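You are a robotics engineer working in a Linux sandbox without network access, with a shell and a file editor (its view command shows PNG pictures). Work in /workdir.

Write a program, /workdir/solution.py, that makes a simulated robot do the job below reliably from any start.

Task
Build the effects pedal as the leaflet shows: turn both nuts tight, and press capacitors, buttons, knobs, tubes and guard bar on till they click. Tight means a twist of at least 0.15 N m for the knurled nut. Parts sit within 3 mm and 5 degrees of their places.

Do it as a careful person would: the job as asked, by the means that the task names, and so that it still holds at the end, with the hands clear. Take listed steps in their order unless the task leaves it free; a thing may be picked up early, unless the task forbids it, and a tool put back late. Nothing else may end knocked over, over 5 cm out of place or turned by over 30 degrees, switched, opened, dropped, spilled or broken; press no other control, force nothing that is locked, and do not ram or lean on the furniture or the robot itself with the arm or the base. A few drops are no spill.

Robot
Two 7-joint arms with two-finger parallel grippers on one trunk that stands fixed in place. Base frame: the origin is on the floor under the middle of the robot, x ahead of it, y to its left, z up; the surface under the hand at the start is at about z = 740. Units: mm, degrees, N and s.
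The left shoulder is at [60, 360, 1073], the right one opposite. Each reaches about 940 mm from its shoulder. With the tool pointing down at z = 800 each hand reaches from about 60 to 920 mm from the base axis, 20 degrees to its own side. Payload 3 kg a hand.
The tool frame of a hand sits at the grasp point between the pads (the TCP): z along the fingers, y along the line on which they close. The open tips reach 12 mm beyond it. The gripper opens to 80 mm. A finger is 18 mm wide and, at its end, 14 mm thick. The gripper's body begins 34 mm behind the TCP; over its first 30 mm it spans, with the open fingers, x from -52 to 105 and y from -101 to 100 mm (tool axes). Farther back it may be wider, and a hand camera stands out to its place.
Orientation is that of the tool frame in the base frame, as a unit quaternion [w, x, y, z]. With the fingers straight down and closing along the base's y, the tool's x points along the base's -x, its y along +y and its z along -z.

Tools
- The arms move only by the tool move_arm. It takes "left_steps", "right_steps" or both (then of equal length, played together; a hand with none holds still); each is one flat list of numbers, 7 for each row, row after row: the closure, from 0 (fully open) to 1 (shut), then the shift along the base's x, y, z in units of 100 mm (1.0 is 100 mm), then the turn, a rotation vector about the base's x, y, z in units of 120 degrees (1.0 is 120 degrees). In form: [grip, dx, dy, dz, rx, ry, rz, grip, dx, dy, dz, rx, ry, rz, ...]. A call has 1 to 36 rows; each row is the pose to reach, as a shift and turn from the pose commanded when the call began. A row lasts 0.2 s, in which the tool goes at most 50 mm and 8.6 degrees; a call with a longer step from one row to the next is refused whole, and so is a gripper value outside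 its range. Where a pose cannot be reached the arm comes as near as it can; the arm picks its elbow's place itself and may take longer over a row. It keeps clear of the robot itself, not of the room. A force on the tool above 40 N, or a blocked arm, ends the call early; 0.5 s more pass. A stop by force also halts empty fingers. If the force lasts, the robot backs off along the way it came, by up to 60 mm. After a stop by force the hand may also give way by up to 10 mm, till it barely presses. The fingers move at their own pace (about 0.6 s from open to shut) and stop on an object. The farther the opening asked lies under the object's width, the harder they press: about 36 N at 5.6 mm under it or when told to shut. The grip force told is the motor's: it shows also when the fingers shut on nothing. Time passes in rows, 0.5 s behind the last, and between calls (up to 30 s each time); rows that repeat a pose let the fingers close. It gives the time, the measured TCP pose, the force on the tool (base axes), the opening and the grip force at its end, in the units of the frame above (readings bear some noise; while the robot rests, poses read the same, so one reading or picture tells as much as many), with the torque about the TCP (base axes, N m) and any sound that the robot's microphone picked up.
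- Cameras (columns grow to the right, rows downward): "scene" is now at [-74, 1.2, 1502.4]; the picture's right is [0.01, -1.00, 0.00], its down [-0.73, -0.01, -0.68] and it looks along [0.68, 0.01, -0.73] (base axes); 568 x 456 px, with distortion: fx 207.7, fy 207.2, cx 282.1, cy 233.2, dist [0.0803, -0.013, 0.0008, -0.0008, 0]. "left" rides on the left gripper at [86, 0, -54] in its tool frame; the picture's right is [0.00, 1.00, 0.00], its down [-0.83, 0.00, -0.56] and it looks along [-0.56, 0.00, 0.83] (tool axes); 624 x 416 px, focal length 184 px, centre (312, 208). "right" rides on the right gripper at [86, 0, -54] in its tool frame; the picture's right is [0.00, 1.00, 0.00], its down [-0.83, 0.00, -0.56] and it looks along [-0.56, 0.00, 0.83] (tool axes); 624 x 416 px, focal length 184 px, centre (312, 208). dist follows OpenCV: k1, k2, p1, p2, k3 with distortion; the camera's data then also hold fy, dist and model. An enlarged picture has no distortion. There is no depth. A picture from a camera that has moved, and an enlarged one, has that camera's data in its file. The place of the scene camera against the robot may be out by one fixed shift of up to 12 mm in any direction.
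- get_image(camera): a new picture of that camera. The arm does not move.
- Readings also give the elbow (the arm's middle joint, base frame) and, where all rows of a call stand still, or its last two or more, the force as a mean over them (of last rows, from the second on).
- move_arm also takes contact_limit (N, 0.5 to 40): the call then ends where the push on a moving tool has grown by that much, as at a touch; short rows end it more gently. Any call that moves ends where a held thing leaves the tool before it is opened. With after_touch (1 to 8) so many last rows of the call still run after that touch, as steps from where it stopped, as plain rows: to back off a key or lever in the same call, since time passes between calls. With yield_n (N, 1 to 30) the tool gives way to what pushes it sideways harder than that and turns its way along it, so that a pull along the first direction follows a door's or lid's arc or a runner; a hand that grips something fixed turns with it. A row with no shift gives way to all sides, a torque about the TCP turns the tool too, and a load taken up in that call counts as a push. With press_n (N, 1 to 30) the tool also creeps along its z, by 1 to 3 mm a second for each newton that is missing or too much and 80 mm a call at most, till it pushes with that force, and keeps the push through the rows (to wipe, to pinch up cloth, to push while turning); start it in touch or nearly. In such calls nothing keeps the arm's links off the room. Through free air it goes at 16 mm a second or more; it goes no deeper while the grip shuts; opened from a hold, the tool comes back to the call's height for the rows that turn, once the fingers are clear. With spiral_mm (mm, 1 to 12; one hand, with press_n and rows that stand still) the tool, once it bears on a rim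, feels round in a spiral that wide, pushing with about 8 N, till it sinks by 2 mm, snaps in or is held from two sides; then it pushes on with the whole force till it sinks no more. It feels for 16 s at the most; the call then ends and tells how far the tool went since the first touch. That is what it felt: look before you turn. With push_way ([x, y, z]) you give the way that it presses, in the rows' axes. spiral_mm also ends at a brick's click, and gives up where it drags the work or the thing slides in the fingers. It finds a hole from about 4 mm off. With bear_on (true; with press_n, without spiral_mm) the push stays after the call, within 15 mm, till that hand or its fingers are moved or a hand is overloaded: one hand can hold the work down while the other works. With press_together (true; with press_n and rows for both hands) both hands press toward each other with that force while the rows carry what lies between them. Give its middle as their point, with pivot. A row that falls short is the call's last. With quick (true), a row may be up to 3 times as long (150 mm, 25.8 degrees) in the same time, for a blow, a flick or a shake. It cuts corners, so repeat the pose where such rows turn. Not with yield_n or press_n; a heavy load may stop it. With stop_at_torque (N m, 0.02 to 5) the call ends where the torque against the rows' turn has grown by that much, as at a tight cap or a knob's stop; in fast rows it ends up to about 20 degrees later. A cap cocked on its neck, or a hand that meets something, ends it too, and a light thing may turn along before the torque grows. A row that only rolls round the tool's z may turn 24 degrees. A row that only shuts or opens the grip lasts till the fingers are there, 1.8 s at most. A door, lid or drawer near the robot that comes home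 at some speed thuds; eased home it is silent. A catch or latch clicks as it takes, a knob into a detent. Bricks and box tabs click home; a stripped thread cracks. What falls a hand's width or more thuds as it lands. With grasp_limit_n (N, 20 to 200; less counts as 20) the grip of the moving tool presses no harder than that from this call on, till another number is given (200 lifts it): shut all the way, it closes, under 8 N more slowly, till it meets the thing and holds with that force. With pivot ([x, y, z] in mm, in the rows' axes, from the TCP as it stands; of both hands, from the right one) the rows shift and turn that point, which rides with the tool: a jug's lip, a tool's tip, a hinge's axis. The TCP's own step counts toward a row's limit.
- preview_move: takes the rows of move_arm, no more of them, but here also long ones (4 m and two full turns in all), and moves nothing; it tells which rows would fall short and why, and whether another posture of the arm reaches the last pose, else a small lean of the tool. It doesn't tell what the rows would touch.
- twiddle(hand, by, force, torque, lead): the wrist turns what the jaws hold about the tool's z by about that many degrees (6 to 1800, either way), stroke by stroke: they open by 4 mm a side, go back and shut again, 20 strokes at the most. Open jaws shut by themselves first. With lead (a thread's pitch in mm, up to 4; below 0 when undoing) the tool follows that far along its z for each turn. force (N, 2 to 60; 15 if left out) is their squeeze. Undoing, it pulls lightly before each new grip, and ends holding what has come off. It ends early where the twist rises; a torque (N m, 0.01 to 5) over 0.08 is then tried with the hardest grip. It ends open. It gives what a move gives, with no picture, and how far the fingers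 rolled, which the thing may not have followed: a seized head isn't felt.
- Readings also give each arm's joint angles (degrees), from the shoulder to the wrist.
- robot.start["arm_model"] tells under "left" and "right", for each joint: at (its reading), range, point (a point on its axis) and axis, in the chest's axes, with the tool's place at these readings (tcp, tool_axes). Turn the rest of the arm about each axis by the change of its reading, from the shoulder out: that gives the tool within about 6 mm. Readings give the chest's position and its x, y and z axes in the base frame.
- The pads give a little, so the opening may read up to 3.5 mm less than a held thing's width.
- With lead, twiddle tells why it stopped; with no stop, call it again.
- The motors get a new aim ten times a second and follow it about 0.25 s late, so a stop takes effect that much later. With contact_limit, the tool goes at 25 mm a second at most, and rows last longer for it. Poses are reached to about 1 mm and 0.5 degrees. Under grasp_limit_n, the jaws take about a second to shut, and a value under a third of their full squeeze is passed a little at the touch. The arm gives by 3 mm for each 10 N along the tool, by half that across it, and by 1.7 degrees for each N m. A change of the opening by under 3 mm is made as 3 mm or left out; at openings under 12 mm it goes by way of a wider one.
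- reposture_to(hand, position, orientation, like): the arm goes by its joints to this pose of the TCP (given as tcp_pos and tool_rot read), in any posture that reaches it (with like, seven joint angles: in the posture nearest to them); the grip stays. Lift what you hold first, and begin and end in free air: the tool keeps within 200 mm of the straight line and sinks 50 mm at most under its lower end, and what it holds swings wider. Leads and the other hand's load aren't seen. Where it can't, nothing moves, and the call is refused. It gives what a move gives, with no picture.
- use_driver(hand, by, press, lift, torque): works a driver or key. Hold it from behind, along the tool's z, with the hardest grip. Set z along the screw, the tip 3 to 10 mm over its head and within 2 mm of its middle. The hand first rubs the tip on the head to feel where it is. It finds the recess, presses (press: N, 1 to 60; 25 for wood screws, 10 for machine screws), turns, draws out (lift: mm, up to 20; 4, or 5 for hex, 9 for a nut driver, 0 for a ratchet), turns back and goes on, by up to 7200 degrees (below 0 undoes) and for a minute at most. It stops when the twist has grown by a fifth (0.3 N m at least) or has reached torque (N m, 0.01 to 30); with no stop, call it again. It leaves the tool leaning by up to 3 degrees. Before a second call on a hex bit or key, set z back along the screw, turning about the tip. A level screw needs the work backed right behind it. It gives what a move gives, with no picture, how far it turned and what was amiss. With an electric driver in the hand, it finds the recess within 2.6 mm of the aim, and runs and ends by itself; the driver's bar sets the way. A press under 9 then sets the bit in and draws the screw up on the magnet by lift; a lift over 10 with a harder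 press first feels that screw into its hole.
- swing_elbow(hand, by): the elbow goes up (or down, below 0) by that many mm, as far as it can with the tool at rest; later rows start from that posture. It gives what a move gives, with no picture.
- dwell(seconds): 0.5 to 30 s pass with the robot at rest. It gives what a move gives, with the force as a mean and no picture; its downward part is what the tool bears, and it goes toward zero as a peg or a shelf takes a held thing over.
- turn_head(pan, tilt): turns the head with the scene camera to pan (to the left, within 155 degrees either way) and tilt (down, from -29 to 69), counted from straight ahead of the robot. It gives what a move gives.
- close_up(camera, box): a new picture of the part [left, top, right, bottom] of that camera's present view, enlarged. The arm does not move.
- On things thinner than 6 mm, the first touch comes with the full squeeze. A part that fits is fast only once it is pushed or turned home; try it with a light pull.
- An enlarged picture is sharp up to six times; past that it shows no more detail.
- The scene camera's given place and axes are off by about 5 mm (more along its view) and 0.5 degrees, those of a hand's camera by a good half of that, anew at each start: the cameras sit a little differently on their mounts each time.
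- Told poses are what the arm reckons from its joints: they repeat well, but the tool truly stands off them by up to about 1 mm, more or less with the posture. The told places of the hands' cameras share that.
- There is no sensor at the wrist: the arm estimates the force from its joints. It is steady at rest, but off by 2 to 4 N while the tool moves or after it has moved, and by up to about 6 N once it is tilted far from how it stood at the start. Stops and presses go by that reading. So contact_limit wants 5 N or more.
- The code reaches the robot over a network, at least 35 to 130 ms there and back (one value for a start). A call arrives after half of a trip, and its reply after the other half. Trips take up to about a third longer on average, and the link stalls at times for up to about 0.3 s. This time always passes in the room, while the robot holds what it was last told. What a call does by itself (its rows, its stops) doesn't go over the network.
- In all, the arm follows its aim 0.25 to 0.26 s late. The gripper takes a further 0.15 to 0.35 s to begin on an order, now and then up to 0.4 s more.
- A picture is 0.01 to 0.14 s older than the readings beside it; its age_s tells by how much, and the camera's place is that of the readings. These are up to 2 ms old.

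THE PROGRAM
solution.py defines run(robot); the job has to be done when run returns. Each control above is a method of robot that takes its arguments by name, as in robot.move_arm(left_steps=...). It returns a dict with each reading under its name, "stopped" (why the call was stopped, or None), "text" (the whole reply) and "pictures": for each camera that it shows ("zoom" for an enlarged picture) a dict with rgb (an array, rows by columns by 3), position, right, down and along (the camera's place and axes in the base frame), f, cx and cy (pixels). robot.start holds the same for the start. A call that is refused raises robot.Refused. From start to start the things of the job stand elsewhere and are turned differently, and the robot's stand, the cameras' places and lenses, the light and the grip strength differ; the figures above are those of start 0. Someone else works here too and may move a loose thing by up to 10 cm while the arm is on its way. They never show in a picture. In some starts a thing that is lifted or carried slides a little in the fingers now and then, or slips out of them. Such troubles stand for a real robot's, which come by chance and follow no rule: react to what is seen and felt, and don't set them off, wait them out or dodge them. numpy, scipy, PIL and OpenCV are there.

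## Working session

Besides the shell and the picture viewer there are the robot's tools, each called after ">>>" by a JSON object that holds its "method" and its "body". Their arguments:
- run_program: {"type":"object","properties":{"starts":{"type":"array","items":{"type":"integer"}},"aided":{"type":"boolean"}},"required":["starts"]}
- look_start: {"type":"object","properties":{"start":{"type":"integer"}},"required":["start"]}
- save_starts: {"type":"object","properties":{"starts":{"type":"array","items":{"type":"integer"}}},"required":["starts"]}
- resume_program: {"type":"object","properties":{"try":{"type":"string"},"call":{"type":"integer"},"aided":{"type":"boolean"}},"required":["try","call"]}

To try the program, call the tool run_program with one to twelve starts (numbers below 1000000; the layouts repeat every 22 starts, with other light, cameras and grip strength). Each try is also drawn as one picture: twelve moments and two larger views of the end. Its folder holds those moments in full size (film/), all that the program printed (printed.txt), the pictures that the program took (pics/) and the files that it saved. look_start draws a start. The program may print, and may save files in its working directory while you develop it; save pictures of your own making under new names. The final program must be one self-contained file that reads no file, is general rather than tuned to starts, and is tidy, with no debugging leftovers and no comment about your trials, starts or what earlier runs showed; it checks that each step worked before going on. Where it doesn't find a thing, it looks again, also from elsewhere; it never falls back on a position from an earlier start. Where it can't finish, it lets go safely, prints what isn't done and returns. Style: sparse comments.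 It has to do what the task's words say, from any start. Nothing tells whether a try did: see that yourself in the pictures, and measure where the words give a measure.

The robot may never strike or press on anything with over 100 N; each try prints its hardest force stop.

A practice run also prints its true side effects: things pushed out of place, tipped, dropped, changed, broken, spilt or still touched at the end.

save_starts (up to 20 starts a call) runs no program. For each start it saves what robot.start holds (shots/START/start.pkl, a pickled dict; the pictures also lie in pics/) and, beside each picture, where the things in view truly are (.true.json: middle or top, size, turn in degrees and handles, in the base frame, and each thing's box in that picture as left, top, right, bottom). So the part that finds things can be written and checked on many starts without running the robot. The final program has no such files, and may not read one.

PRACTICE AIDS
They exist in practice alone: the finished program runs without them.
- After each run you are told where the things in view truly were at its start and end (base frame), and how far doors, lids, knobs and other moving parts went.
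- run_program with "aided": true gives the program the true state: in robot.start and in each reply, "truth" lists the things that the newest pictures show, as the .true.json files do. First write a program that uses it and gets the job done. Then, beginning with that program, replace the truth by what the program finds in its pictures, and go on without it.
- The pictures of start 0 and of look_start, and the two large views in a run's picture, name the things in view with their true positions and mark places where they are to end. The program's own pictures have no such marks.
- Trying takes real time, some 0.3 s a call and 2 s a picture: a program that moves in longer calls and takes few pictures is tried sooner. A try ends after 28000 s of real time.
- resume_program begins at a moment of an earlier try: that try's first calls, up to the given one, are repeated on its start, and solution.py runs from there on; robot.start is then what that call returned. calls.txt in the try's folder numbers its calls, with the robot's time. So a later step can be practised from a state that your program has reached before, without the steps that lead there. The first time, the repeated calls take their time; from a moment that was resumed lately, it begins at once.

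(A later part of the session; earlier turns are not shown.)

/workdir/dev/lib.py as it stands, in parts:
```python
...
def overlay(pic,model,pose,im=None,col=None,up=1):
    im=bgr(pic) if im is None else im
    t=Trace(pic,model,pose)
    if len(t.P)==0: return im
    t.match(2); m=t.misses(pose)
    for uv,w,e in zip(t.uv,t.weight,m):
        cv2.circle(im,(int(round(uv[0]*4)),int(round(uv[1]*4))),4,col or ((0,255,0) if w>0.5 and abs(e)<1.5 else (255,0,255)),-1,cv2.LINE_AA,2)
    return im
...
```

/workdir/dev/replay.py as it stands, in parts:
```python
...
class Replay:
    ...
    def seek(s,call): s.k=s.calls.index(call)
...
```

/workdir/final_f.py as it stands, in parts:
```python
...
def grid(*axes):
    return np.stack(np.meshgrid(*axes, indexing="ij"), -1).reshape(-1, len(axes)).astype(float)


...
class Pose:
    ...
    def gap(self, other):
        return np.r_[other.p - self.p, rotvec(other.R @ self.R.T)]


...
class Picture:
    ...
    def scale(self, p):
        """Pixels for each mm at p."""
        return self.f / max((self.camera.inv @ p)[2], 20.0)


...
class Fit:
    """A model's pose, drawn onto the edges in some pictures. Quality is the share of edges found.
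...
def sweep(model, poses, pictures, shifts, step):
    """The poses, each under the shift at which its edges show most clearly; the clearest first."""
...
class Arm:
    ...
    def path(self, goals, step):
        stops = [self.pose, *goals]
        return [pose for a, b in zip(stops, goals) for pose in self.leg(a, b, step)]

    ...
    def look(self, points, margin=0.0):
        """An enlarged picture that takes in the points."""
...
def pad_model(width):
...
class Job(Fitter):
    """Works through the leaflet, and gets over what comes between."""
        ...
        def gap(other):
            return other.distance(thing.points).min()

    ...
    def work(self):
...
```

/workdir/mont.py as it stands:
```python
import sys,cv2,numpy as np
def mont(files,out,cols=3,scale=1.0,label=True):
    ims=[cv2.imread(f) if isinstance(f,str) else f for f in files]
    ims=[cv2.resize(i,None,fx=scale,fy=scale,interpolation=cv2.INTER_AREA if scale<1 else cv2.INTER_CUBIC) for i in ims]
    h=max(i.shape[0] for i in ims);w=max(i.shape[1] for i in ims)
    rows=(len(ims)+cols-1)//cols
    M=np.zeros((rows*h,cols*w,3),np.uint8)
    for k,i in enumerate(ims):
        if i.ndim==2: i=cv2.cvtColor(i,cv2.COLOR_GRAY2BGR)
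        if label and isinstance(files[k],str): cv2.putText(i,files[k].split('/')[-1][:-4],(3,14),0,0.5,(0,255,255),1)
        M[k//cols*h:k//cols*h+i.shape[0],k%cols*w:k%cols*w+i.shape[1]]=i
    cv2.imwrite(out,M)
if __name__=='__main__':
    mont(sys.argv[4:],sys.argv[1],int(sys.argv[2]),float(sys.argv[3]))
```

```bash
cd /workdir; cat dev/replay.py; cat dev/r15.py; cat dev/x_res.py; sed -n 1,75p runs/043_start164/calls.txt | cut -c1-200
```

```text
from lib import *
import lib, json
from PIL import Image
class Replay:
    class Refused(Exception): pass
    def __init__(s,run,layout):
        s.start=pickle.load(open(f'/workdir/shots/{layout}/start.pkl','rb'))
        s.fs=sorted(glob.glob(f'/workdir/runs/{run}/pics/*_zoom.png')); s.calls=[int(l.split()[0]) for l in open(f'/workdir/runs/{run}/calls.txt') if 'close_up' in l]; s.k=0
        s.state=dict(s.start); s.mount={}
        for h in ('left','right'): s.mount[h]=s.pose(h).inv@s.cam(s.start['pictures'][h])
    def cam(s,j): return Pose(j['position'],Rotation.from_matrix(np.array([j[k] for k in('right','down','along')]).T).as_matrix())
    def pose(s,h):
        w,x,y,z=s.state[h+'_tool_rot']; return Pose(s.state[h+'_tcp_pos'],Rotation.from_quat([x,y,z,w]).as_matrix())
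    def put(s,h,p):
        x,y,z,w=Rotation.from_matrix(p.R).as_quat(); s.state[h+'_tcp_pos']=list(p.p); s.state[h+'_tool_rot']=[w,x,y,z]
    def move_arm(s,left_steps=None,right_steps=None,**o):
        h='left' if left_steps else 'right'; r=np.array((left_steps or right_steps)[-7:]); p=s.pose(h)
        s.put(h,Pose(p.p+100*r[1:4],spin(120*r[4:])@p.R)); s.state[h+'_width']=80*(1-r[0])
        return dict(s.state,stopped=None,text='')
    def close_up(s,camera,box):
        f=s.fs[s.k]; s.k+=1; j=json.load(open(f[:-3]+'json')); j['rgb']=np.array(Image.open(f).convert('RGB'))
        t=s.cam(j)@s.mount[camera].inv
        if norm(t.p-s.pose(camera).p)>8: print('  (diverged at call',s.calls[s.k-1],t.p,s.pose(camera).p,')')
        s.put(camera,t); return dict(s.state,stopped=None,text='',pictures={'zoom':j})
    def seek(s,call): s.k=s.calls.index(call)
lib.note_call=lambda *a:0
def _np(p,a): p.id=a.robot.calls[a.robot.k-1]
lib.note_picture=_np
def fitted(job,n):
    for seat in job.seats[:n]:
        old=job.loose(seat.kind)[0]; job.bench.things.remove(old)
        t=Thing(seat.kind,job.place(seat)); t.fixed=True; seat.thing,seat.done=t,True; job.bench.things.append(t)
def show(job):
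    for t in job.bench.things: print('   ',t.kind.name,round(t.score,2),t.pose.p.round(),t.pose.axis.round(1),'fixed'*t.fixed)
from replay import *
import sys
run=sys.argv[1]; n=int(run.split('start')[1]); last=int(sys.argv[2])
r=Replay(run,n%22); job=Job(r)
_cu=r.close_up
def cu(camera,box):
    if r.calls[r.k]>last: raise SystemExit
    return _cu(camera,box)
r.close_up=cu
lib.dump_bench=lambda j:0
job.work()

class Wrapped:
    def __init__(s, robot):
        s._r = robot
        s.start = dict(robot.start)
        s.start.setdefault('arm_model', {'left': {'point': [[60.0, 360.0, 0.0]]}, 'right': {'point': [[60.0, -360.0, 0.0]]}})
        s.start['pictures'] = {}
        for h in ('left', 'right'):
            r = robot.get_image(camera=h)
            s.start['pictures'][h] = r['pictures'][h]
            s.start.update({k: v for k, v in r.items() if k != 'pictures'})
    def __getattr__(s, k): return getattr(s._r, k)
_ts = take_stock
def take_stock(bench, views, wanted):
    job = DEV['job']; seat = job.seats[0]
    if not seat.thing:
        t = Thing(BOARD, job.place(seat)); t.fixed = True; seat.thing, seat.done = t, True; bench.things.append(t)
    _ts(bench, views, wanted)
def work(self):
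    self.persist(self.set_up, None, 3)
    self.persist(lambda: self.advance(TRANSFORMER), TRANSFORMER, 13)
Job.work = work
_run = run
def run(robot): _run(Wrapped(robot))
1 2.0 s move_arm
2 3.6 s move_arm
3 3.6 s close_up
4 5.7 s close_up
5 10.4 s move_arm
6 13.2 s move_arm
7 13.2 s close_up
8 13.3 s close_up
9 17.6 s move_arm
10 21.6 s move_arm
11 21.7 s close_up
12 24.5 s move_arm
13 24.5 s close_up
14 26.7 s move_arm
15 26.8 s close_up
16 26.9 s close_up
17 31.4 s move_arm
18 33.9 s move_arm
19 34.0 s close_up
20 34.1 s close_up
21 34.2 s close_up
22 34.2 s close_up
23 34.3 s close_up
24 36.9 s move_arm
25 41.0 s move_arm
26 41.1 s close_up
27 41.2 s close_up
28 41.3 s close_up
29 41.3 s close_up
30 41.4 s close_up
31 69.4 s move_arm
32 72.2 s move_arm
33 72.2 s close_up
34 76.2 s move_arm
35 76.2 s close_up
36 77.3 s move_arm
37 78.3 s move_arm
38 79.2 s move_arm
39 80.2 s move_arm
40 83.6 s move_arm
41 85.1 s move_arm
42 86.5 s move_arm
43 88.1 s move_arm
44 91.3 s move_arm
45 91.4 s close_up
46 91.5 s close_up
47 93.2 s move_arm
48 93.3 s close_up
49 93.5 s close_up
50 94.7 s move_arm
51 95.6 s move_arm
52 96.6 s move_arm
53 98.0 s move_arm
54 99.2 s move_arm
55 100.2 s move_arm
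56 101.1 s move_arm
57 102.1 s move_arm
58 103.4 s move_arm
59 104.6 s move_arm
60 105.5 s move_arm
61 106.5 s move_arm
62 107.5 s move_arm
63 108.8 s move_arm
64 110.0 s move_arm
65 111.0 s move_arm
66 111.9 s move_arm
67 112.9 s move_arm
68 114.0 s move_arm
69 115.2 s move_arm
70 116.2 s move_arm
71 117.1 s move_arm
72 118.1 s move_arm
73 119.4 s move_arm
74 120.6 s move_arm
75 121.6 s move_arm
```

```bash
cd /workdir; ls runs/043_start164/pics | head -20; cat runs/043_start164/pics/000_right.json; echo; cat src/30_arms* | sed -n 1,140p; grep -n "def pad_model" -A28 src/*; cat dev/lib.py
```

```text
000_left.json
000_left.png
000_right.json
000_right.png
000_scene.json
000_scene.png
003_zoom.json
003_zoom.png
004_zoom.json
004_zoom.png
009_zoom.json
009_zoom.png
010_zoom.json
010_zoom.png
014_zoom.json
014_zoom.png
016_zoom.json
016_zoom.png
019_zoom.json
019_zoom.png
{"position": [522.5, -186.9, 1129.7], "right": [-0.0018, 1.0, -0.0006], "down": [0.8275, 0.0018, 0.5614], "along": [0.5614, 0.0006, -0.8275], "f": 184.2, "cx": 312.0, "cy": 208.0, "age_s": 0.035}


# ---------------------------------------------------------------- the arms

DOWN = np.diag([-1.0, 1.0, -1.0])
TIP, PAD, FINGER = 12.1, 8.75, 14.1
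EYE = vec(85.7, 0, -53.8)


class Trouble(Exception):
    """Something went otherwise than planned."""


class Lost(Trouble):
    """Things are no longer where they were seen."""


class Stuck(Exception):
    """The job can't be finished."""


def downward(yaw):
    return turn(Z, yaw) @ DOWN


def hand_solids(width):
    steps = ((0, FINGER, -6.4, TIP), (8, 20, -15, -6.4), (9, 26, -34, -15))
    fingers = [Box((-PAD, PAD), (s * (width / 2 + a), s * (width / 2 + b)), (lo, hi))
               for s in (-1, 1) for a, b, lo, hi in steps]
    return fingers + [Box((-12, 12), (-101, 101), (-50, -34)), Box((-20, 20), (-101, 101), (-110, -50))]


def wrist_solids():
    return [Box((-52, 0), (-18, 18), (-90, -42)), Box((70, 106), (-13, 13), (-88, -44)), Post(48, (-135, -110)),
            Post(88, (-260, -135))]


@cache
def finger_points(width):
    levels = ((TIP, 4.5, 0, FINGER), (10.8, 7.4, 0, FINGER), (7.5, PAD, 0, FINGER), (3, PAD, 0, FINGER),
              (-2, PAD, 0, FINGER), (-7, PAD, 0, 15), (-14, 10, 12, 20), (-22, 11, 10, 26), (-29, 11, 10, 26))
    return vec(*[(u * x, s * (width / 2 + y), z) for z, x, a, b in levels for s in (-1, 1)
                 for u in (-1, -0.35, 0.35, 1) for y in np.linspace(a, b, 4)])


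def body_points():
    levels = ((11, -34, 88), (14, -46, 100), (16, -56, 101), (18, -66, 101), (20, -78, 101), (22, -89, 101), (23, -100, 101))
    P = [(s * x, y, z) for x, z, end in levels for s in (-1, 1) for y in np.linspace(-end, end, 19)]
    P += [(0, y, -34) for y in np.linspace(-88, 88, 19)] + [(0, s * end, z) for _, z, end in levels for s in (-1, 1)]
    P += list(grid((-28, -40, -52), (-18, -6, 6, 18), (-42, -58, -74, -90)))
    camera = ((88, -44), (79, -51), (70, -58), (97, -58), (84, -66), (106, -72), (60, -72), (48, -77), (36, -82))
    P += [(x, y, z) for x, z in camera for y in (-13, 0, 13)]
    P += [r * heading(a) + z * Z for r, z in ((48, -110), (88, -135), (60, -200)) for a in range(0, 360, 15)]
    return vec(*P)


BODY = body_points()


class Arm:
    def __init__(self, rig, name):
        self.rig, self.robot, self.name = rig, rig.robot, name
        self.side = 1 if name == "left" else -1
        start = self.robot.start
        chest = Pose(start["chest position"], np.array(start["chest axes"]).T)
        self.shoulder = chest @ start["arm_model"][name]["point"][0]
        self.lens = start["pictures"][name]
        axes = Rotation.from_matrix(vec(*(self.lens[key] for key in ("right", "down", "along"))).T)
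        self.mount = Mount(self.pose.inv @ Pose(self.lens["position"], axes.as_matrix()))
        self.opening, self.squeeze, self.parked = 80.0, 200, False
        self.load = self.grasp = self.in_hand = self.origin = None
        self.failures, self.balks = [], 0

    def reading(self, key):
        return self.rig.state[f"{self.name}_{key}"]

    @property
    def pose(self):
        w, x, y, z = self.reading("tool_rot")
        return Pose(self.reading("tcp_pos"), Rotation.from_quat([x, y, z, w]).as_matrix())

    @property
    def width(self):
        return float(self.reading("width"))

    @property
    def force(self):
        return np.array(self.reading("contact_force"), float)

    @property
    def wound(self):
        """How far the last joint is from the middle of its range, counted like a yaw."""
        return self.side * (self.reading("joint angles")[6] + 45)

    def azimuth(self, p):
        return bearing(p - self.shoulder)

    def wrist(self, pose):
        """The tool's lean, its yaw, and how far that yaw is from the middle of the last joint's range."""
        tilt, azimuth = swing(-Z, pose.axis), self.azimuth(pose.p - 207 * pose.axis)
        lean, bias = rotvec(tilt), 0.2 * self.wound
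        middle = azimuth - 45 * self.side - 0.9 * lean @ heading(azimuth)
        off = wrap(bearing(-(tilt.T @ pose.R)[:, 0]) - middle - bias) + bias
        return lean, middle + off, off

    def slack(self, pose):
        """How much further the arm could stretch, in mm."""
        d = pose.p - 207 * pose.axis - self.shoulder
        along = d @ pose.axis
        return 719 - np.hypot(along, norm(d - along * pose.axis) - 88)

    def strain(self, pose):
        """How awkward the pose is for the arm; infinite if it is out of reach."""
        if pose.axis[2] > -0.5 or not 4 < (slack := self.slack(pose)) < 500:
            return np.inf
        twist, across = abs(self.wrist(pose)[2]), -self.side * pose.p[1]
        if twist > 142 or across > 320:
            return np.inf
        return float(3 * ramp(slack, 35, 0) + 3 * ramp(slack, 450, 500) + twist / 150 + 3 * ramp(twist, 110, 142)
                     + 6 * ramp(across, 60, 320) + 3 * (1 + pose.axis[2]))

    def dread(self, pose):
        """A cost for each time that the arm has failed at much the same pose."""
        return 5 * sum(norm(gap[:3]) < 15 and norm(gap[3:]) < 14 for gap in map(pose.gap, self.failures))

    def between(self, a, b, shares):
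        (lean0, yaw0, _), (lean1, yaw1, _) = self.wrist(a), self.wrist(b)
        return [Pose(a.p + s * (b.p - a.p), spin(lean0 + s * (lean1 - lean0)) @ downward(yaw0 + s * (yaw1 - yaw0)))
                for s in shares]

    def leg(self, a, b, step):
        (lean0, yaw0, _), (lean1, yaw1, _) = self.wrist(a), self.wrist(b)
        n = max(norm(b.p - a.p) / step, (norm(lean1 - lean0) + 1.1 * abs(yaw1 - yaw0)) / 8)
        pace = np.ones(int(np.ceil(n + 1e-6)))
        if n > 2 and step > 10:
            pace = np.r_[0.5, pace[1:], 0.5]
        return self.between(a, b, np.cumsum(pace) / pace.sum())

    def rows(self, poses):
        start = self.pose
src/35_parts.py:185:def pad_model(width):
src/35_parts.py-186-    edges = []
src/35_parts.py-187-    for s in SIDES:
src/35_parts.py-188-        def y(v):
src/35_parts.py-189-            return s * (width / 2 + v)
src/35_parts.py-190-
src/35_parts.py-191-        edges += [line((PAD, y(9.32), -5), (PAD, y(9.32), 6), s * Y, DARK, 0.7),
src/35_parts.py-192-                  line((-7, y(8.55), -6.4), (6, y(8.55), -6.4), s * Y, DARK, 0.8),
src/35_parts.py-193-                  line((7.1, y(1), 9.85), (7.1, y(8), 9.85), Z, DARK, 0.7),
src/35_parts.py-194-                  line((-PAD, y(1), -6.45), (-PAD, y(7), -6.45), -X, DARK, 0.7)]
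src/35_parts.py-195-    return Model([], lambda eye: edges)
src/35_parts.py-196-
src/35_parts.py-197-
src/35_parts.py-198-BASE, BOARD, COVER, STAND, BAR = base_kind(), board_kind(), cover_kind(), stand_kind(), bar_kind()
src/35_parts.py-199-LEAFLET, TRANSFORMER, NUT, TUBE = leaflet_kind(), transformer_kind(), nut_kind(), tube_kind()
src/35_parts.py-200-CAPACITOR = plain_kind("capacitor", 7, 10, 0.1, BLUE, lambda t: ramp(t[..., 1] - t[..., 0], 0.2, 0.45) * ramp(t[..., 1], 0, 0.15))
src/35_parts.py-201-BUTTON = plain_kind("button", 11.5, 7.5, 0.25, DARK, lambda t: ramp(-t[..., 2], 0.2, 0.45) * like(t, 0.12, -0.1, 0.3))
src/35_parts.py-202-CREAM_KNOB = plain_kind("cream knob", 9.5, 8.5, 0.5, ANY, lambda t: like(t, 0.17, -0.26, 0.13) * ramp(t[..., 2], -0.4, 0))
src/35_parts.py-203-YELLOW_KNOB = plain_kind("yellow knob", 9.5, 8.5, 0.5, YELLOW, lambda t: ramp(-t[..., 1], 0.6, 0.9))
src/35_parts.py-204-TEAL_KNOB = plain_kind("teal knob", 9.5, 8.5, 0.5, TEAL, lambda t: ramp(-t[..., 0], 0.1, 0.3) * like(t, t[..., 0], -0.1, 0.3))
import sys,glob,pickle,os,importlib,types
sys.path.insert(0,'/workdir'); sys.path.insert(0,'/workdir/dev')
from mont import mont
for _f in sorted(glob.glob('/workdir/src/*.py')): exec(compile(open(_f).read(),_f,'exec'))
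np.set_printoptions(precision=2,suppress=True,linewidth=170)
def bgr(pic,g=0.7): return np.ascontiguousarray((255*(pic.rgb[...,::-1]/255.)**g).astype(np.uint8))
def overlay(pic,model,pose,im=None,col=None,up=1):
    im=bgr(pic) if im is None else im
    t=Trace(pic,model,pose)
    if len(t.P)==0: return im
    t.match(2); m=t.misses(pose)
    for uv,w,e in zip(t.uv,t.weight,m):
        cv2.circle(im,(int(round(uv[0]*4)),int(round(uv[1]*4))),4,col or ((0,255,0) if w>0.5 and abs(e)<1.5 else (255,0,255)),-1,cv2.LINE_AA,2)
    return im
def crop(im,uv,w,h,z=1):
    M=np.array([[z,0,w/2-z*uv[0]],[0,z,h/2-z*uv[1]]],float); return cv2.warpAffine(im,M,(w,h),flags=cv2.INTER_LINEAR)
def orthop(pic,O,ex,ey,ru,rv,res=0.2,grid=10):
    u=np.arange(ru[0],ru[1],res); v=np.arange(rv[1],rv[0],-res)
    P=np.array(O,float)+u[None,:,None]*np.array(ex,float)+v[:,None,None]*np.array(ey,float)
    im=cv2.remap(bgr(pic),pic.project(P).astype(np.float32),None,cv2.INTER_CUBIC)
    o=im.copy()
    for g in range(int(np.ceil(ru[0]/grid))*grid,int(ru[1])+1,grid):
        x=int(round((g-ru[0])/res)); cv2.line(o,(x,0),(x,im.shape[0]),(0,255,0),1); cv2.putText(im,str(g),(x+2,10),0,0.35,(0,255,255))
    for g in range(int(np.ceil(rv[0]/grid))*grid,int(rv[1])+1,grid):
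        y=int(round((rv[1]-g)/res)); cv2.line(o,(0,y),(im.shape[1],y),(0,255,0),1); cv2.putText(im,str(g),(1,y-2),0,0.35,(0,255,255))
    return cv2.addWeighted(im,0.75,o,0.25,0)
def fitdims(dims,items,mounts,reaches=(4,2.5,1.5,1,0.6,0.5),fixed=()):
    """items: list of (pose,[pics]); fits dims, poses, mounts"""
    keys=[k for k in dims if k not in fixed]; dims=dict(dims); poses=[i[1] for i in items]
    nm=len(mounts); d0=dict(dims); base=[m.error for m in mounts]
    x=np.zeros(len(keys)+6*len(items)+6*nm)
    def un(x):
        d=dict(d0); d.update({k:d0[k]+v for k,v in zip(keys,x)}); o=len(keys)
        return d,[p.nudged(x[o+6*i:o+6*i+6]) for i,p in enumerate(poses)],[b.nudged(x[o+6*len(items)+6*i:][:6]) for i,b in enumerate(base)]
    for reach in reaches:
        d,ps,ms=un(x)
        for m,e in zip(mounts,ms): m.error=e
        tr=[]
        for i,(make,_,pics,_) in enumerate(items):
            for p in pics:
                mod=make(d); t=Trace(p,mod,ps[i])
                if len(t.P)<4: continue
                t.match(max(2,round(reach*p.scale(ps[i].p))))
                eye=ps[i].inv@p.camera.p; E=np.concatenate(mod.edges(eye))[:,0]
                from scipy.spatial import cKDTree
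                idx=cKDTree(E).query(t.P)[1]; D=[]
                for k in keys:
                    for h in (1e-3,-1e-3):
                        dd=dict(d); dd[k]+=h; E2=np.concatenate(make(dd).edges(eye))[:,0]
                        if E2.shape==E.shape: D.append((E2-E)[idx]/h); break
                    else: D.append(0*t.P)
                tr.append((i,t,t.P.copy(),np.array(D).reshape(len(keys),len(t.P),3)))
        x0=x.copy()
        def mis(x):
            _,ps,ms=un(x); out=[]
            for i,t,P,D in tr:
                t.P=P+np.tensordot((x-x0)[:len(keys)],D,1)
                e=ms[mounts.index(t.picture.mount)] if t.picture.mount in mounts else t.picture.mount.error
                out.append(t.misses(ps[i],t.picture.told@e))
            return np.concatenate(out)
        w=np.concatenate([t.weight for _,t,_,_ in tr])
        x=solve(mis,w,[max(1,reaches[0]/2)]*len(keys)+[v for i in items for v in i[3]]+[3,3,3,.3,.3,.3]*nm,x,max(1,reach*1.2))
        r=mis(x); print('reach',reach,'q',np.mean(w/(1+(r/1.5)**4)).round(2),end='; ')
    d,ps,ms=un(x)
    for m,e in zip(mounts,ms): m.error=e
    print(); print({k:round(float(v),2) for k,v in d.items()})
    for p,i in zip(ps,items):
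        if i[3][0]>.01: print('pose',p.p,rotvec(p.R))
    for m in mounts: print('mount',m.error.p,rotvec(m.error.R))
    return d,ps
import json
class FakeArm:
    def __init__(s,n): s.name=n
KINDS={k.name:k for k in (BASE,BOARD,COVER,STAND,BAR,LEAFLET,TRANSFORMER,NUT,TUBE,CAPACITOR,BUTTON,CREAM_KNOB,YELLOW_KNOB,TEAL_KNOB)}
def load(run,mounts=None,use_saved=True):
    if not run.startswith('/'): run='/workdir/runs/'+run.replace('/','_start')
    idx=pickle.load(open(run+'/index.pkl','rb')); files=sorted(glob.glob(run+'/pics/*_zoom.png'),key=lambda f:int(os.path.basename(f).split('_')[0]))
    class L:
        def __len__(s): return min(len(idx),len(files))
        def __getitem__(s,i):
            e=idx[i]; d=json.load(open(files[i][:-4]+'.json')); d['rgb']=cv2.imread(files[i])[...,::-1]; tool=Pose(*e['tool'])
            if 'cam' in e: m=Mount(Pose(*e['cam'])); m.cast=e['cast']
            else: m=Mount(tool.inv@Pose(d['position'],Rotation.from_matrix(np.array([d['right'],d['down'],d['along']]).T).as_matrix())@Pose(*e['mount']))
            p=Picture(d,m,tool,[(Pose(*a),hand_solids(w)) for a,w in e['arms']]); p.tag=e['tag']; p.hand=e['hand']; p.truth=e['truth']; p.id=i; p.e=e
            k=0 if e['hand']=='left' else 1; p.width_mm=e['arms'][k][1]
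            p.load=e.get('loads',[0,0])[k]; p.load=p.load and (KINDS[p.load[0]],Pose(*p.load[1:]))
            return p
        def tagged(s,t,hand=None): return [s[i] for i in range(len(s)) if idx[i]['tag'].startswith(t) and hand in(None,idx[i]['hand'])]
    l=L(); l.idx=idx; return l
def bench_of(pic):
    e=pic.e; base=[t for t in e['things'] if t[0]=='base'][0]; b=Bench(vec(*base[1][:2],e['level'])); b.mat=Pose(b.middle+vec(-20,0,0)); b.half=vec(169,348.5); b.bare=b.inside(b.cells)>4
    for n,p,R,f in e['things']: t=Thing(KINDS[n],Pose(p,R)); t.pose=t.pose.shifted(40*Z*(n=='guard bar' and R[2,2]>.9 and not f and p[2]<e['level']+10)); t.fixed=f; b.things.append(t)
    return b
DATA=[0,1,2,3,8,9,10,13,17,18]
def true_things(s):
    import truth; return truth.things(s%22)
def true_base(s): return np.array([t['centre'] for t in true_things(s) if 'base' in t['name']][0])-[0,0,34]
```

>>> {"method": "save_starts", "body": {"starts": [164,165]}}

```text
shots/164: start.pkl, pics/000_scene.true.json, pics/000_right.true.json, pics/000_left.true.json
shots/165: start.pkl, pics/000_scene.true.json, pics/000_right.true.json, pics/000_left.true.json
```

```bash
cd /workdir/dev; cat > r16.py <<'E'
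from replay import *
import sys
run=sys.argv[1]; n=int(run.split('start')[1]); last=int(sys.argv[2])
r=Replay(run,n if os.path.exists(f'/workdir/shots/{n}') else n%22); job=Job(r)
_cu=r.close_up
def cu(camera,box):
    if r.calls[r.k]>last: raise SystemExit
    return _cu(camera,box)
r.close_up=cu
lib.dump_bench=lambda j:0
job.work()
E
timeout 300 python r16.py 043_start164 16 2>&1 | cut -c1-220 | tail -20; cd ..; sed -n 1,200p src/20_edges*
```

```text
find [(np.float64(0.94), array([757.,  92., 747.])), (np.float64(0.27), array([568., 168., 749.])), (np.float64(0.27), array([540., -13., 749.])), (np.float64(0.32), array([689., 196., 749.])), (np.float64(0.81), array([
pads left 0.98 [ 5.1 -3.9 -3.5 -0.1  0.1  0. ]
level left 0.98 [753.   91.7 749.6] [0.5 0.4 0. ]
pads right 0.6 [ 5.3  4.4 -7.5 -0.   0.   0. ]
pads right 0.6 [ 3.5  3.9 -7.2 -0.  -0.   0. ]
pads right 0.61 [ 2.9  1.3 -8.5  0.   0.  -0. ]
level right 0.9 [760.7  94.3 738.5] [-0.3  0.2  0. ]


# ---------------------------------------------------------------- pictures and edge models

# How the colour inside an edge differs from that outside it; ANY takes every contrast.
ANY, LIGHT, DARK = vec(0, 0, 0), unit(vec(1, 1, 1)), unit(vec(-1, -1, -1))
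RED, GREEN, BLUE = unit(vec(2, -1, -1)), unit(vec(-1, 1.6, -0.6)), unit(vec(-1, 0, 1))
YELLOW, TEAL = unit(vec(1, 1, -2)), unit(vec(-2, 1, 1))


def like(tint, red, blue, width):
    return np.exp(-((tint[..., 0] - red) ** 2 + (tint[..., 1] - blue) ** 2) / width ** 2)


class Picture:
    def __init__(self, data, mount, tool, blinds):
        self.rgb = np.asarray(data["rgb"], np.float32)
        self.height, self.width = self.rgb.shape[:2]
        self.f, self.centre = float(data["f"]), vec(data["cx"], data["cy"]) - 0.5
        self.mount, self.tool, self.blinds = mount, tool, blinds
        self.soft = cv2.GaussianBlur(self.rgb, (0, 0), 0.8)

    @property
    def camera(self):
        return self.tool @ self.mount.pose

    def project(self, P):
        v = self.camera.inv @ P
        return self.centre + self.f * v[..., :2] / np.maximum(v[..., 2:], 1.0)

    def shows(self, P, border=3):
        uv, eye = self.project(P), self.camera.p
        ok = (uv > border).all(-1) & (uv < vec(self.width, self.height) - 1 - border).all(-1)
        for pose, solids in self.blinds:
            ok &= ~hidden(pose.inv @ P, pose.inv @ eye, solids, -0.7)
        return ok

    def sample(self, uv, image=None):
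        image = self.soft if image is None else image
        flat = np.asarray(uv, np.float32).reshape(-1, 2)
        grid = np.concatenate([flat, np.zeros((-len(flat) % 256 + 256, 2), np.float32)]).reshape(-1, 256, 2)
        out = cv2.remap(image, grid, None, cv2.INTER_LINEAR, borderMode=cv2.BORDER_REPLICATE)
        return out.reshape(-1, *image.shape[2:])[:len(flat)].reshape(uv.shape[:-1] + image.shape[2:])

    def colour(self, P):
        return self.sample(self.project(P))

    def light(self, P):
        return np.log(self.colour(P).mean(-1) + 4)

    @cached_property
    def tints(self):
        """Red and blue against green, and brightness against the surroundings, as logarithms."""
        logs = np.log(self.soft + 4)
        grey = cv2.resize(self.soft.mean(2), None, fx=0.25, fy=0.25, interpolation=cv2.INTER_AREA)
        around = cv2.resize(cv2.medianBlur(grey.astype(np.uint8), 31), (self.width, self.height))
        return np.dstack([logs[..., 0] - logs[..., 1], logs[..., 2] - logs[..., 1],
                          np.log((self.soft.mean(2) + 4) / (around + np.float32(4)))])

    def tint(self, P):
        return self.sample(self.project(P), self.tints) - self.mount.cast

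    @cached_property
    def greyness(self):
        """An image that is bright where this one is a neutral grey, in the light as in the shade."""
        grey = like(self.tints - self.mount.cast, 0.13, -0.125, 0.12).astype(np.float32)
        return np.dstack([200 + 100 * cv2.medianBlur(grey, 5)] * 3)

    def scale(self, p):
        """Pixels for each mm at p."""
        return self.f / max((self.camera.inv @ p)[2], 20.0)


class Mount:
    """Where a camera sits on its hand, and the tint in which it shows the mat."""

    def __init__(self, pose):
        self.pose, self.cast = pose, np.zeros(3)


def edge(P, along, outward, tone):
    return np.stack(np.broadcast_arrays(P, along, outward, tone), 1)


def moved(edges, pose):
    return np.concatenate([(pose @ edges[:, 0])[:, None], edges[:, 1:3] @ pose.R.T, edges[:, 3:]], 1)


def line(a, b, outward, tone, step=2.5):
    a, b = np.asarray(a, float), np.asarray(b, float)
    n = max(2, int(norm(b - a) / step))
    return edge(a + np.outer((np.arange(n) + 0.5) / n, b - a), unit(b - a), outward, tone)


def rim(r, z, tone, at=(0, 0), n=24):
    t = (np.arange(n) + 0.5) * 2 * np.pi / n
    out = np.stack([np.cos(t), np.sin(t), 0 * t], 1)
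    return edge(vec(*at, z) + r * out, np.cross(Z, out), out, tone)


def arc(r, z, eye, outward, tone):
    """The part of a rim that faces the eye."""
    e = rim(r, z, tone, n=32)
    e = e[e[:, 2] @ unit(eye * vec(1, 1, 0)) > 0.25]
    e[:, 2] = outward
    return e


def frame(x, y, z, tone, step=2.5, skip=1.0):
    sides = [line((v, y[0] + skip, z), (v, y[1] - skip, z), s * X, tone, step) for v, s in zip(x, (-1, 1))]
    sides += [line((x[0] + skip, v, z), (x[1] - skip, v, z), s * Y, tone, step) for v, s in zip(y, (-1, 1))]
    return np.concatenate(sides)


def limbs(post, eye, tone, step=1.5):
    """The two straight edges of a cylinder's silhouette."""
    d = eye[:2] - post.at
    if norm(d) < 1.2 * post.r:
        return np.zeros((0, 4, 3))
    half = np.degrees(np.arccos(post.r / norm(d)))
    sides = [heading(bearing(d) + s * half) for s in (-1, 1)]
    return np.concatenate([line(vec(*post.at, post.z[0]) + post.r * n, vec(*post.at, post.z[1]) + post.r * n,
                                n, tone, step) for n in sides])


def post_outline(post, eye, tone, n=32):
    parts = [limbs(post, eye, tone)]
    for z, sign in zip(post.z, (-1, 1)):
        e = rim(post.r, z, tone, post.at, n)
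        e = e[(((eye - e[:, 0]) * e[:, 2]).sum(1) > 0) != (sign * (eye[2] - z) > 0)]
        e[:, 2] += sign * Z
        parts.append(e)
    return np.concatenate(parts)


def box_outline(box, eye, tone, step=2.5, inner=None):
    parts, ends = [], (box.lo, box.hi)
    for k in range(3):
        i, j = (k + 1) % 3, (k + 2) % 3
        for si in (0, 1):
            for sj in (0, 1):
                a, b, out = box.lo.copy(), box.hi.copy(), np.zeros(3)
                a[i] = b[i] = ends[si][i]
                a[j] = b[j] = ends[sj][j]
                a[k], b[k], out[i], out[j] = a[k] + 1, b[k] - 1, 2 * si - 1, 2 * sj - 1
                facing = int(out[i] * (eye[i] - a[i]) > 0) + int(out[j] * (eye[j] - a[j]) > 0)
                if facing == 1 or (facing == 2 and inner is not None):
                    parts.append(line(a, b, out, tone if facing == 1 else inner, step))
    return np.concatenate(parts)


class Model:
    """A part: solids that take up room, and the edges that it shows to an eye. Those of chrome show in its greyness."""

    def __init__(self, solids, edges, glass=False, chrome=False):
        self.solids, self.edges, self.chrome = solids, edges, chrome
        self.opaque = [] if glass else solids

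    @cached_property
    def untoned(self):
        """The same shape, for backgrounds of any colour."""
        return Model(self.opaque, lambda eye: [e * vec(1, 1, 1, 0)[:, None] for e in self.edges(eye)])


class Trace:
    """The visible edges of a model at a pose in one picture."""

    def __init__(self, picture, model, pose):
        eye = pose.inv @ picture.camera.p
        e = np.concatenate(model.edges(eye))
        e = e[~hidden(e[:, 0], eye, model.opaque, 0.35)]
        self.expected = len(e)
        e = e[picture.shows(pose @ e[:, 0])]
        self.picture, self.P, self.tone = picture, e[:, 0], e[:, 3]
        self.image = picture.greyness if model.chrome else picture.soft
        self.uv = picture.project(pose @ self.P)
        self.along = unit(picture.project(pose @ (self.P + 0.1 * e[:, 1])) - self.uv)
        normal = self.along[:, ::-1] * vec(1, -1)
        outward = picture.project(pose @ (self.P + 0.1 * e[:, 2])) - self.uv
        self.normal = normal * np.where((normal * outward).sum(1) < 0, -1, 1)[:, None]

    def contrast(self, reach):
        """The wanted contrast, and the plain one, at each pixel along each edge's normal."""
        s = np.arange(-reach - 3, reach + 4)
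        uv = self.uv[:, None] + s[:, None] * self.normal[:, None]
        v = sum(self.picture.sample(uv + k * self.along[:, None], self.image) for k in (-1.5, 0, 1.5)) / 3
        step = v[:, 2:-4] - v[:, 4:-2]
        ratio = step / ((v[:, :-6] + v[:, 6:]) / 2 + 14)
        free = ~self.tone.any(1)
        wanted = np.where(free[:, None], np.linalg.norm(ratio, axis=2), (ratio * self.tone[:, None]).sum(2))
        return wanted, np.linalg.norm(step, axis=2)

    def match(self, reach, least=0.04):
        wanted, plain = self.contrast(reach + 2)
        s, rows = np.arange(-reach - 2, reach + 3), np.arange(len(wanted))
        merit = np.sqrt(np.maximum(wanted, 0)) * np.exp(-0.35 * (s / reach) ** 2)
        peak = (wanted[:, 2:-2] >= wanted[:, 1:-3]) & (wanted[:, 2:-2] >= wanted[:, 3:-1])
        k = 2 + np.argmax(merit[:, 2:-2] * peak, 1)
        self.weight = np.clip(wanted[rows, k] / least - 1, 0, 1) * peak[rows, k - 2]
        k = k + np.argmax([plain[rows, k + d] for d in (-1, 0, 1)], 0) - 1
```

```bash
cd /workdir/dev; cat > r17.py <<'E'
from replay import *
import sys, time
run='043_start164'
r=Replay(run,164); job=Job(r)
arm=job.arms[1]
ims=[]
for call in (11,13,15):
    r.seek(call)
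    picture = arm.look(arm.pose @ grid((-9, 9), (-55, 55), (-7, 12)), 4)
    picture.blinds=(); model=pad_model(80)
    for R in (8,14):
        t0=time.time()
        steps=np.arange(-R,R+.1,1.25)
        starts=sweep(model,[picture.tool],[picture],grid(steps,steps,steps),1.25)
        fit = Fit(model, starts[0], [picture], (4, 4, 4, 0.2, 0.2, 0.2), (1.5, 1, 0.6, 0.5))
        print(call,R,len(starts),picture.tool.gap(starts[0]),fit.quality,picture.tool.gap(fit.pose),time.time()-t0, picture.scale(picture.tool.p))
        ims.append(overlay(picture,model,fit.pose))
cv2.imwrite('/tmp/m.png',np.vstack([np.hstack(ims[0:2]),np.hstack(ims[2:4])]))
E
python r17.py; cd ..; grep -n "def sweep" -A32 src/20_edges*; grep -n "    def look" -A32 src/30_arms*; grep -h "^pads\| pads " runs/*/log.txt | awk '{print $0}' | cut -c1-90 | sort | uniq | wc -l
```

```text
  (diverged at call 11 [763.73  41.81 917.82] [ 606.8 -186.5 1079.3] )
11 8 1 [ 7.   4.5 -8.   0.   0.   0. ] 0.5950599834002098 [ 5.32  4.37 -7.54 -0.    0.    0.  ] 0.029666662216186523 4.544255082832585
11 14 1 [ 9.75  2.25 -9.    0.    0.    0.  ] 0.9932544028272015 [ 9.68  2.29 -8.78  0.03 -0.01  0.  ] 0.15710115432739258 4.544255082832585
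  (diverged at call 13 [729.75 115.49 917.75] [763.73  41.81 917.82] )
13 8 1 [ 3.25  4.5  -6.75  0.    0.    0.  ] 0.5993311619583698 [ 3.52  3.9  -7.25 -0.03 -0.03  0.02] 0.02060246467590332 4.544255082832589
13 14 1 [ 4.75  8.5  -9.    0.    0.    0.  ] 0.9905165067005929 [ 4.62  8.94 -8.67  0.02  0.    0.  ] 0.11561131477355957 4.544255082832589
  (diverged at call 15 [704.31  78.34 893.8 ] [729.75 115.49 917.75] )
15 8 1 [ 2.    0.75 -8.    0.    0.    0.  ] 0.6066815847633892 [ 2.86  1.27 -8.53  0.02  0.02 -0.02] 0.021492719650268555 4.544255082832589
15 14 1 [  6.     4.75 -11.5    0.     0.     0.  ] 0.9729708438831545 [  5.5    5.16 -10.94   0.02  -0.    -0.01] 0.1133432388305664 4.544255082832589
258:def sweep(model, poses, pictures, shifts, step):
259-    """The poses, each under the shift at which its edges show most clearly; the clearest first."""
260-    found = []
261-    for pose in poses:
262-        total, count, least = np.zeros(len(shifts)), 0, 1
263-        for picture in pictures:
264-            trace = Trace(picture, model, pose)
265-            stride = 1 + trace.expected // 120
266-            keep = slice(None, None, stride)
267-            P, tone = pose @ trace.P[keep], trace.tone[keep]
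268-            count, least = count + len(P), max(least, 0.6 * trace.expected / stride)
269-            if len(P):
270-                uv = picture.project(P + shifts[:, None])
271-                across = max(1.2, 0.7 * step * picture.scale(pose.p)) * trace.normal[keep]
272-                inside, outside = picture.sample(uv - across, trace.image), picture.sample(uv + across, trace.image)
273-                ratio = (inside - outside) / ((inside + outside) / 2 + 14)
274-                wanted = np.where(tone.any(1), (ratio * tone).sum(2), 0.7 * np.linalg.norm(ratio, axis=2))
275-                total += np.tanh(np.maximum(wanted, -0.03) / 0.25).sum(1)
276-        found.append((total.max() / max(count, least), pose.shifted(shifts[total.argmax()])))
277-    return [pose for _, pose in sorted(found, key=lambda f: -f[0])]
212:    def look(self, points, margin=0.0):
213-        """An enlarged picture that takes in the points."""
214-        height, width = self.lens["rgb"].shape[:2]
215-        v = (self.pose @ self.mount.pose).inv @ np.reshape(points, (-1, 3))
216-        depth = np.maximum(v[:, 2:], 30)
217-        uv = vec(self.lens["cx"], self.lens["cy"]) + self.lens["f"] * v[:, :2] / depth
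218-        pad = self.lens["f"] * margin / depth * np.linalg.norm(v, axis=1, keepdims=True) / depth
219-        lo, hi, full = (uv - pad).min(0), (uv + pad).max(0), vec(width, height)
220-        size = full * np.clip(((hi - lo) / full).max(), 1 / 6, 1)
221-        corner = np.clip((lo + hi - size) / 2, 0, full - size)
222-        reply = self.rig.call("close_up", camera=self.name, box=[int(round(v)) for v in (*corner, *(corner + size))])
223-        blinds = [(arm.pose, hand_solids(arm.width)) for arm in self.rig.arms]
224-        picture = Picture(reply["pictures"]["zoom"], self.mount, self.pose, blinds)
225-        note_picture(picture, self)  #DEV
226-        return picture
227-
228-
229-class Rig:
230-    def __init__(self, robot):
231-        self.robot, self.state, self.heard = robot, dict(robot.start), ""
232-        self.arms = self.left, self.right = Arm(self, "left"), Arm(self, "right")
233-
234-    def other(self, arm):
235-        return self.right if arm is self.left else self.left
236-
237-    def call(self, tool, **arguments):
238-        try:
239-            reply = getattr(self.robot, tool)(**arguments)
240-        except self.robot.Refused as refusal:
241-            raise Trouble(f"{tool} was refused: {refusal}") from refusal
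242-        self.state.update(reply)
243-        self.heard += reply["text"]
244-        note_call(tool, arguments, reply)  #DEV
169
```

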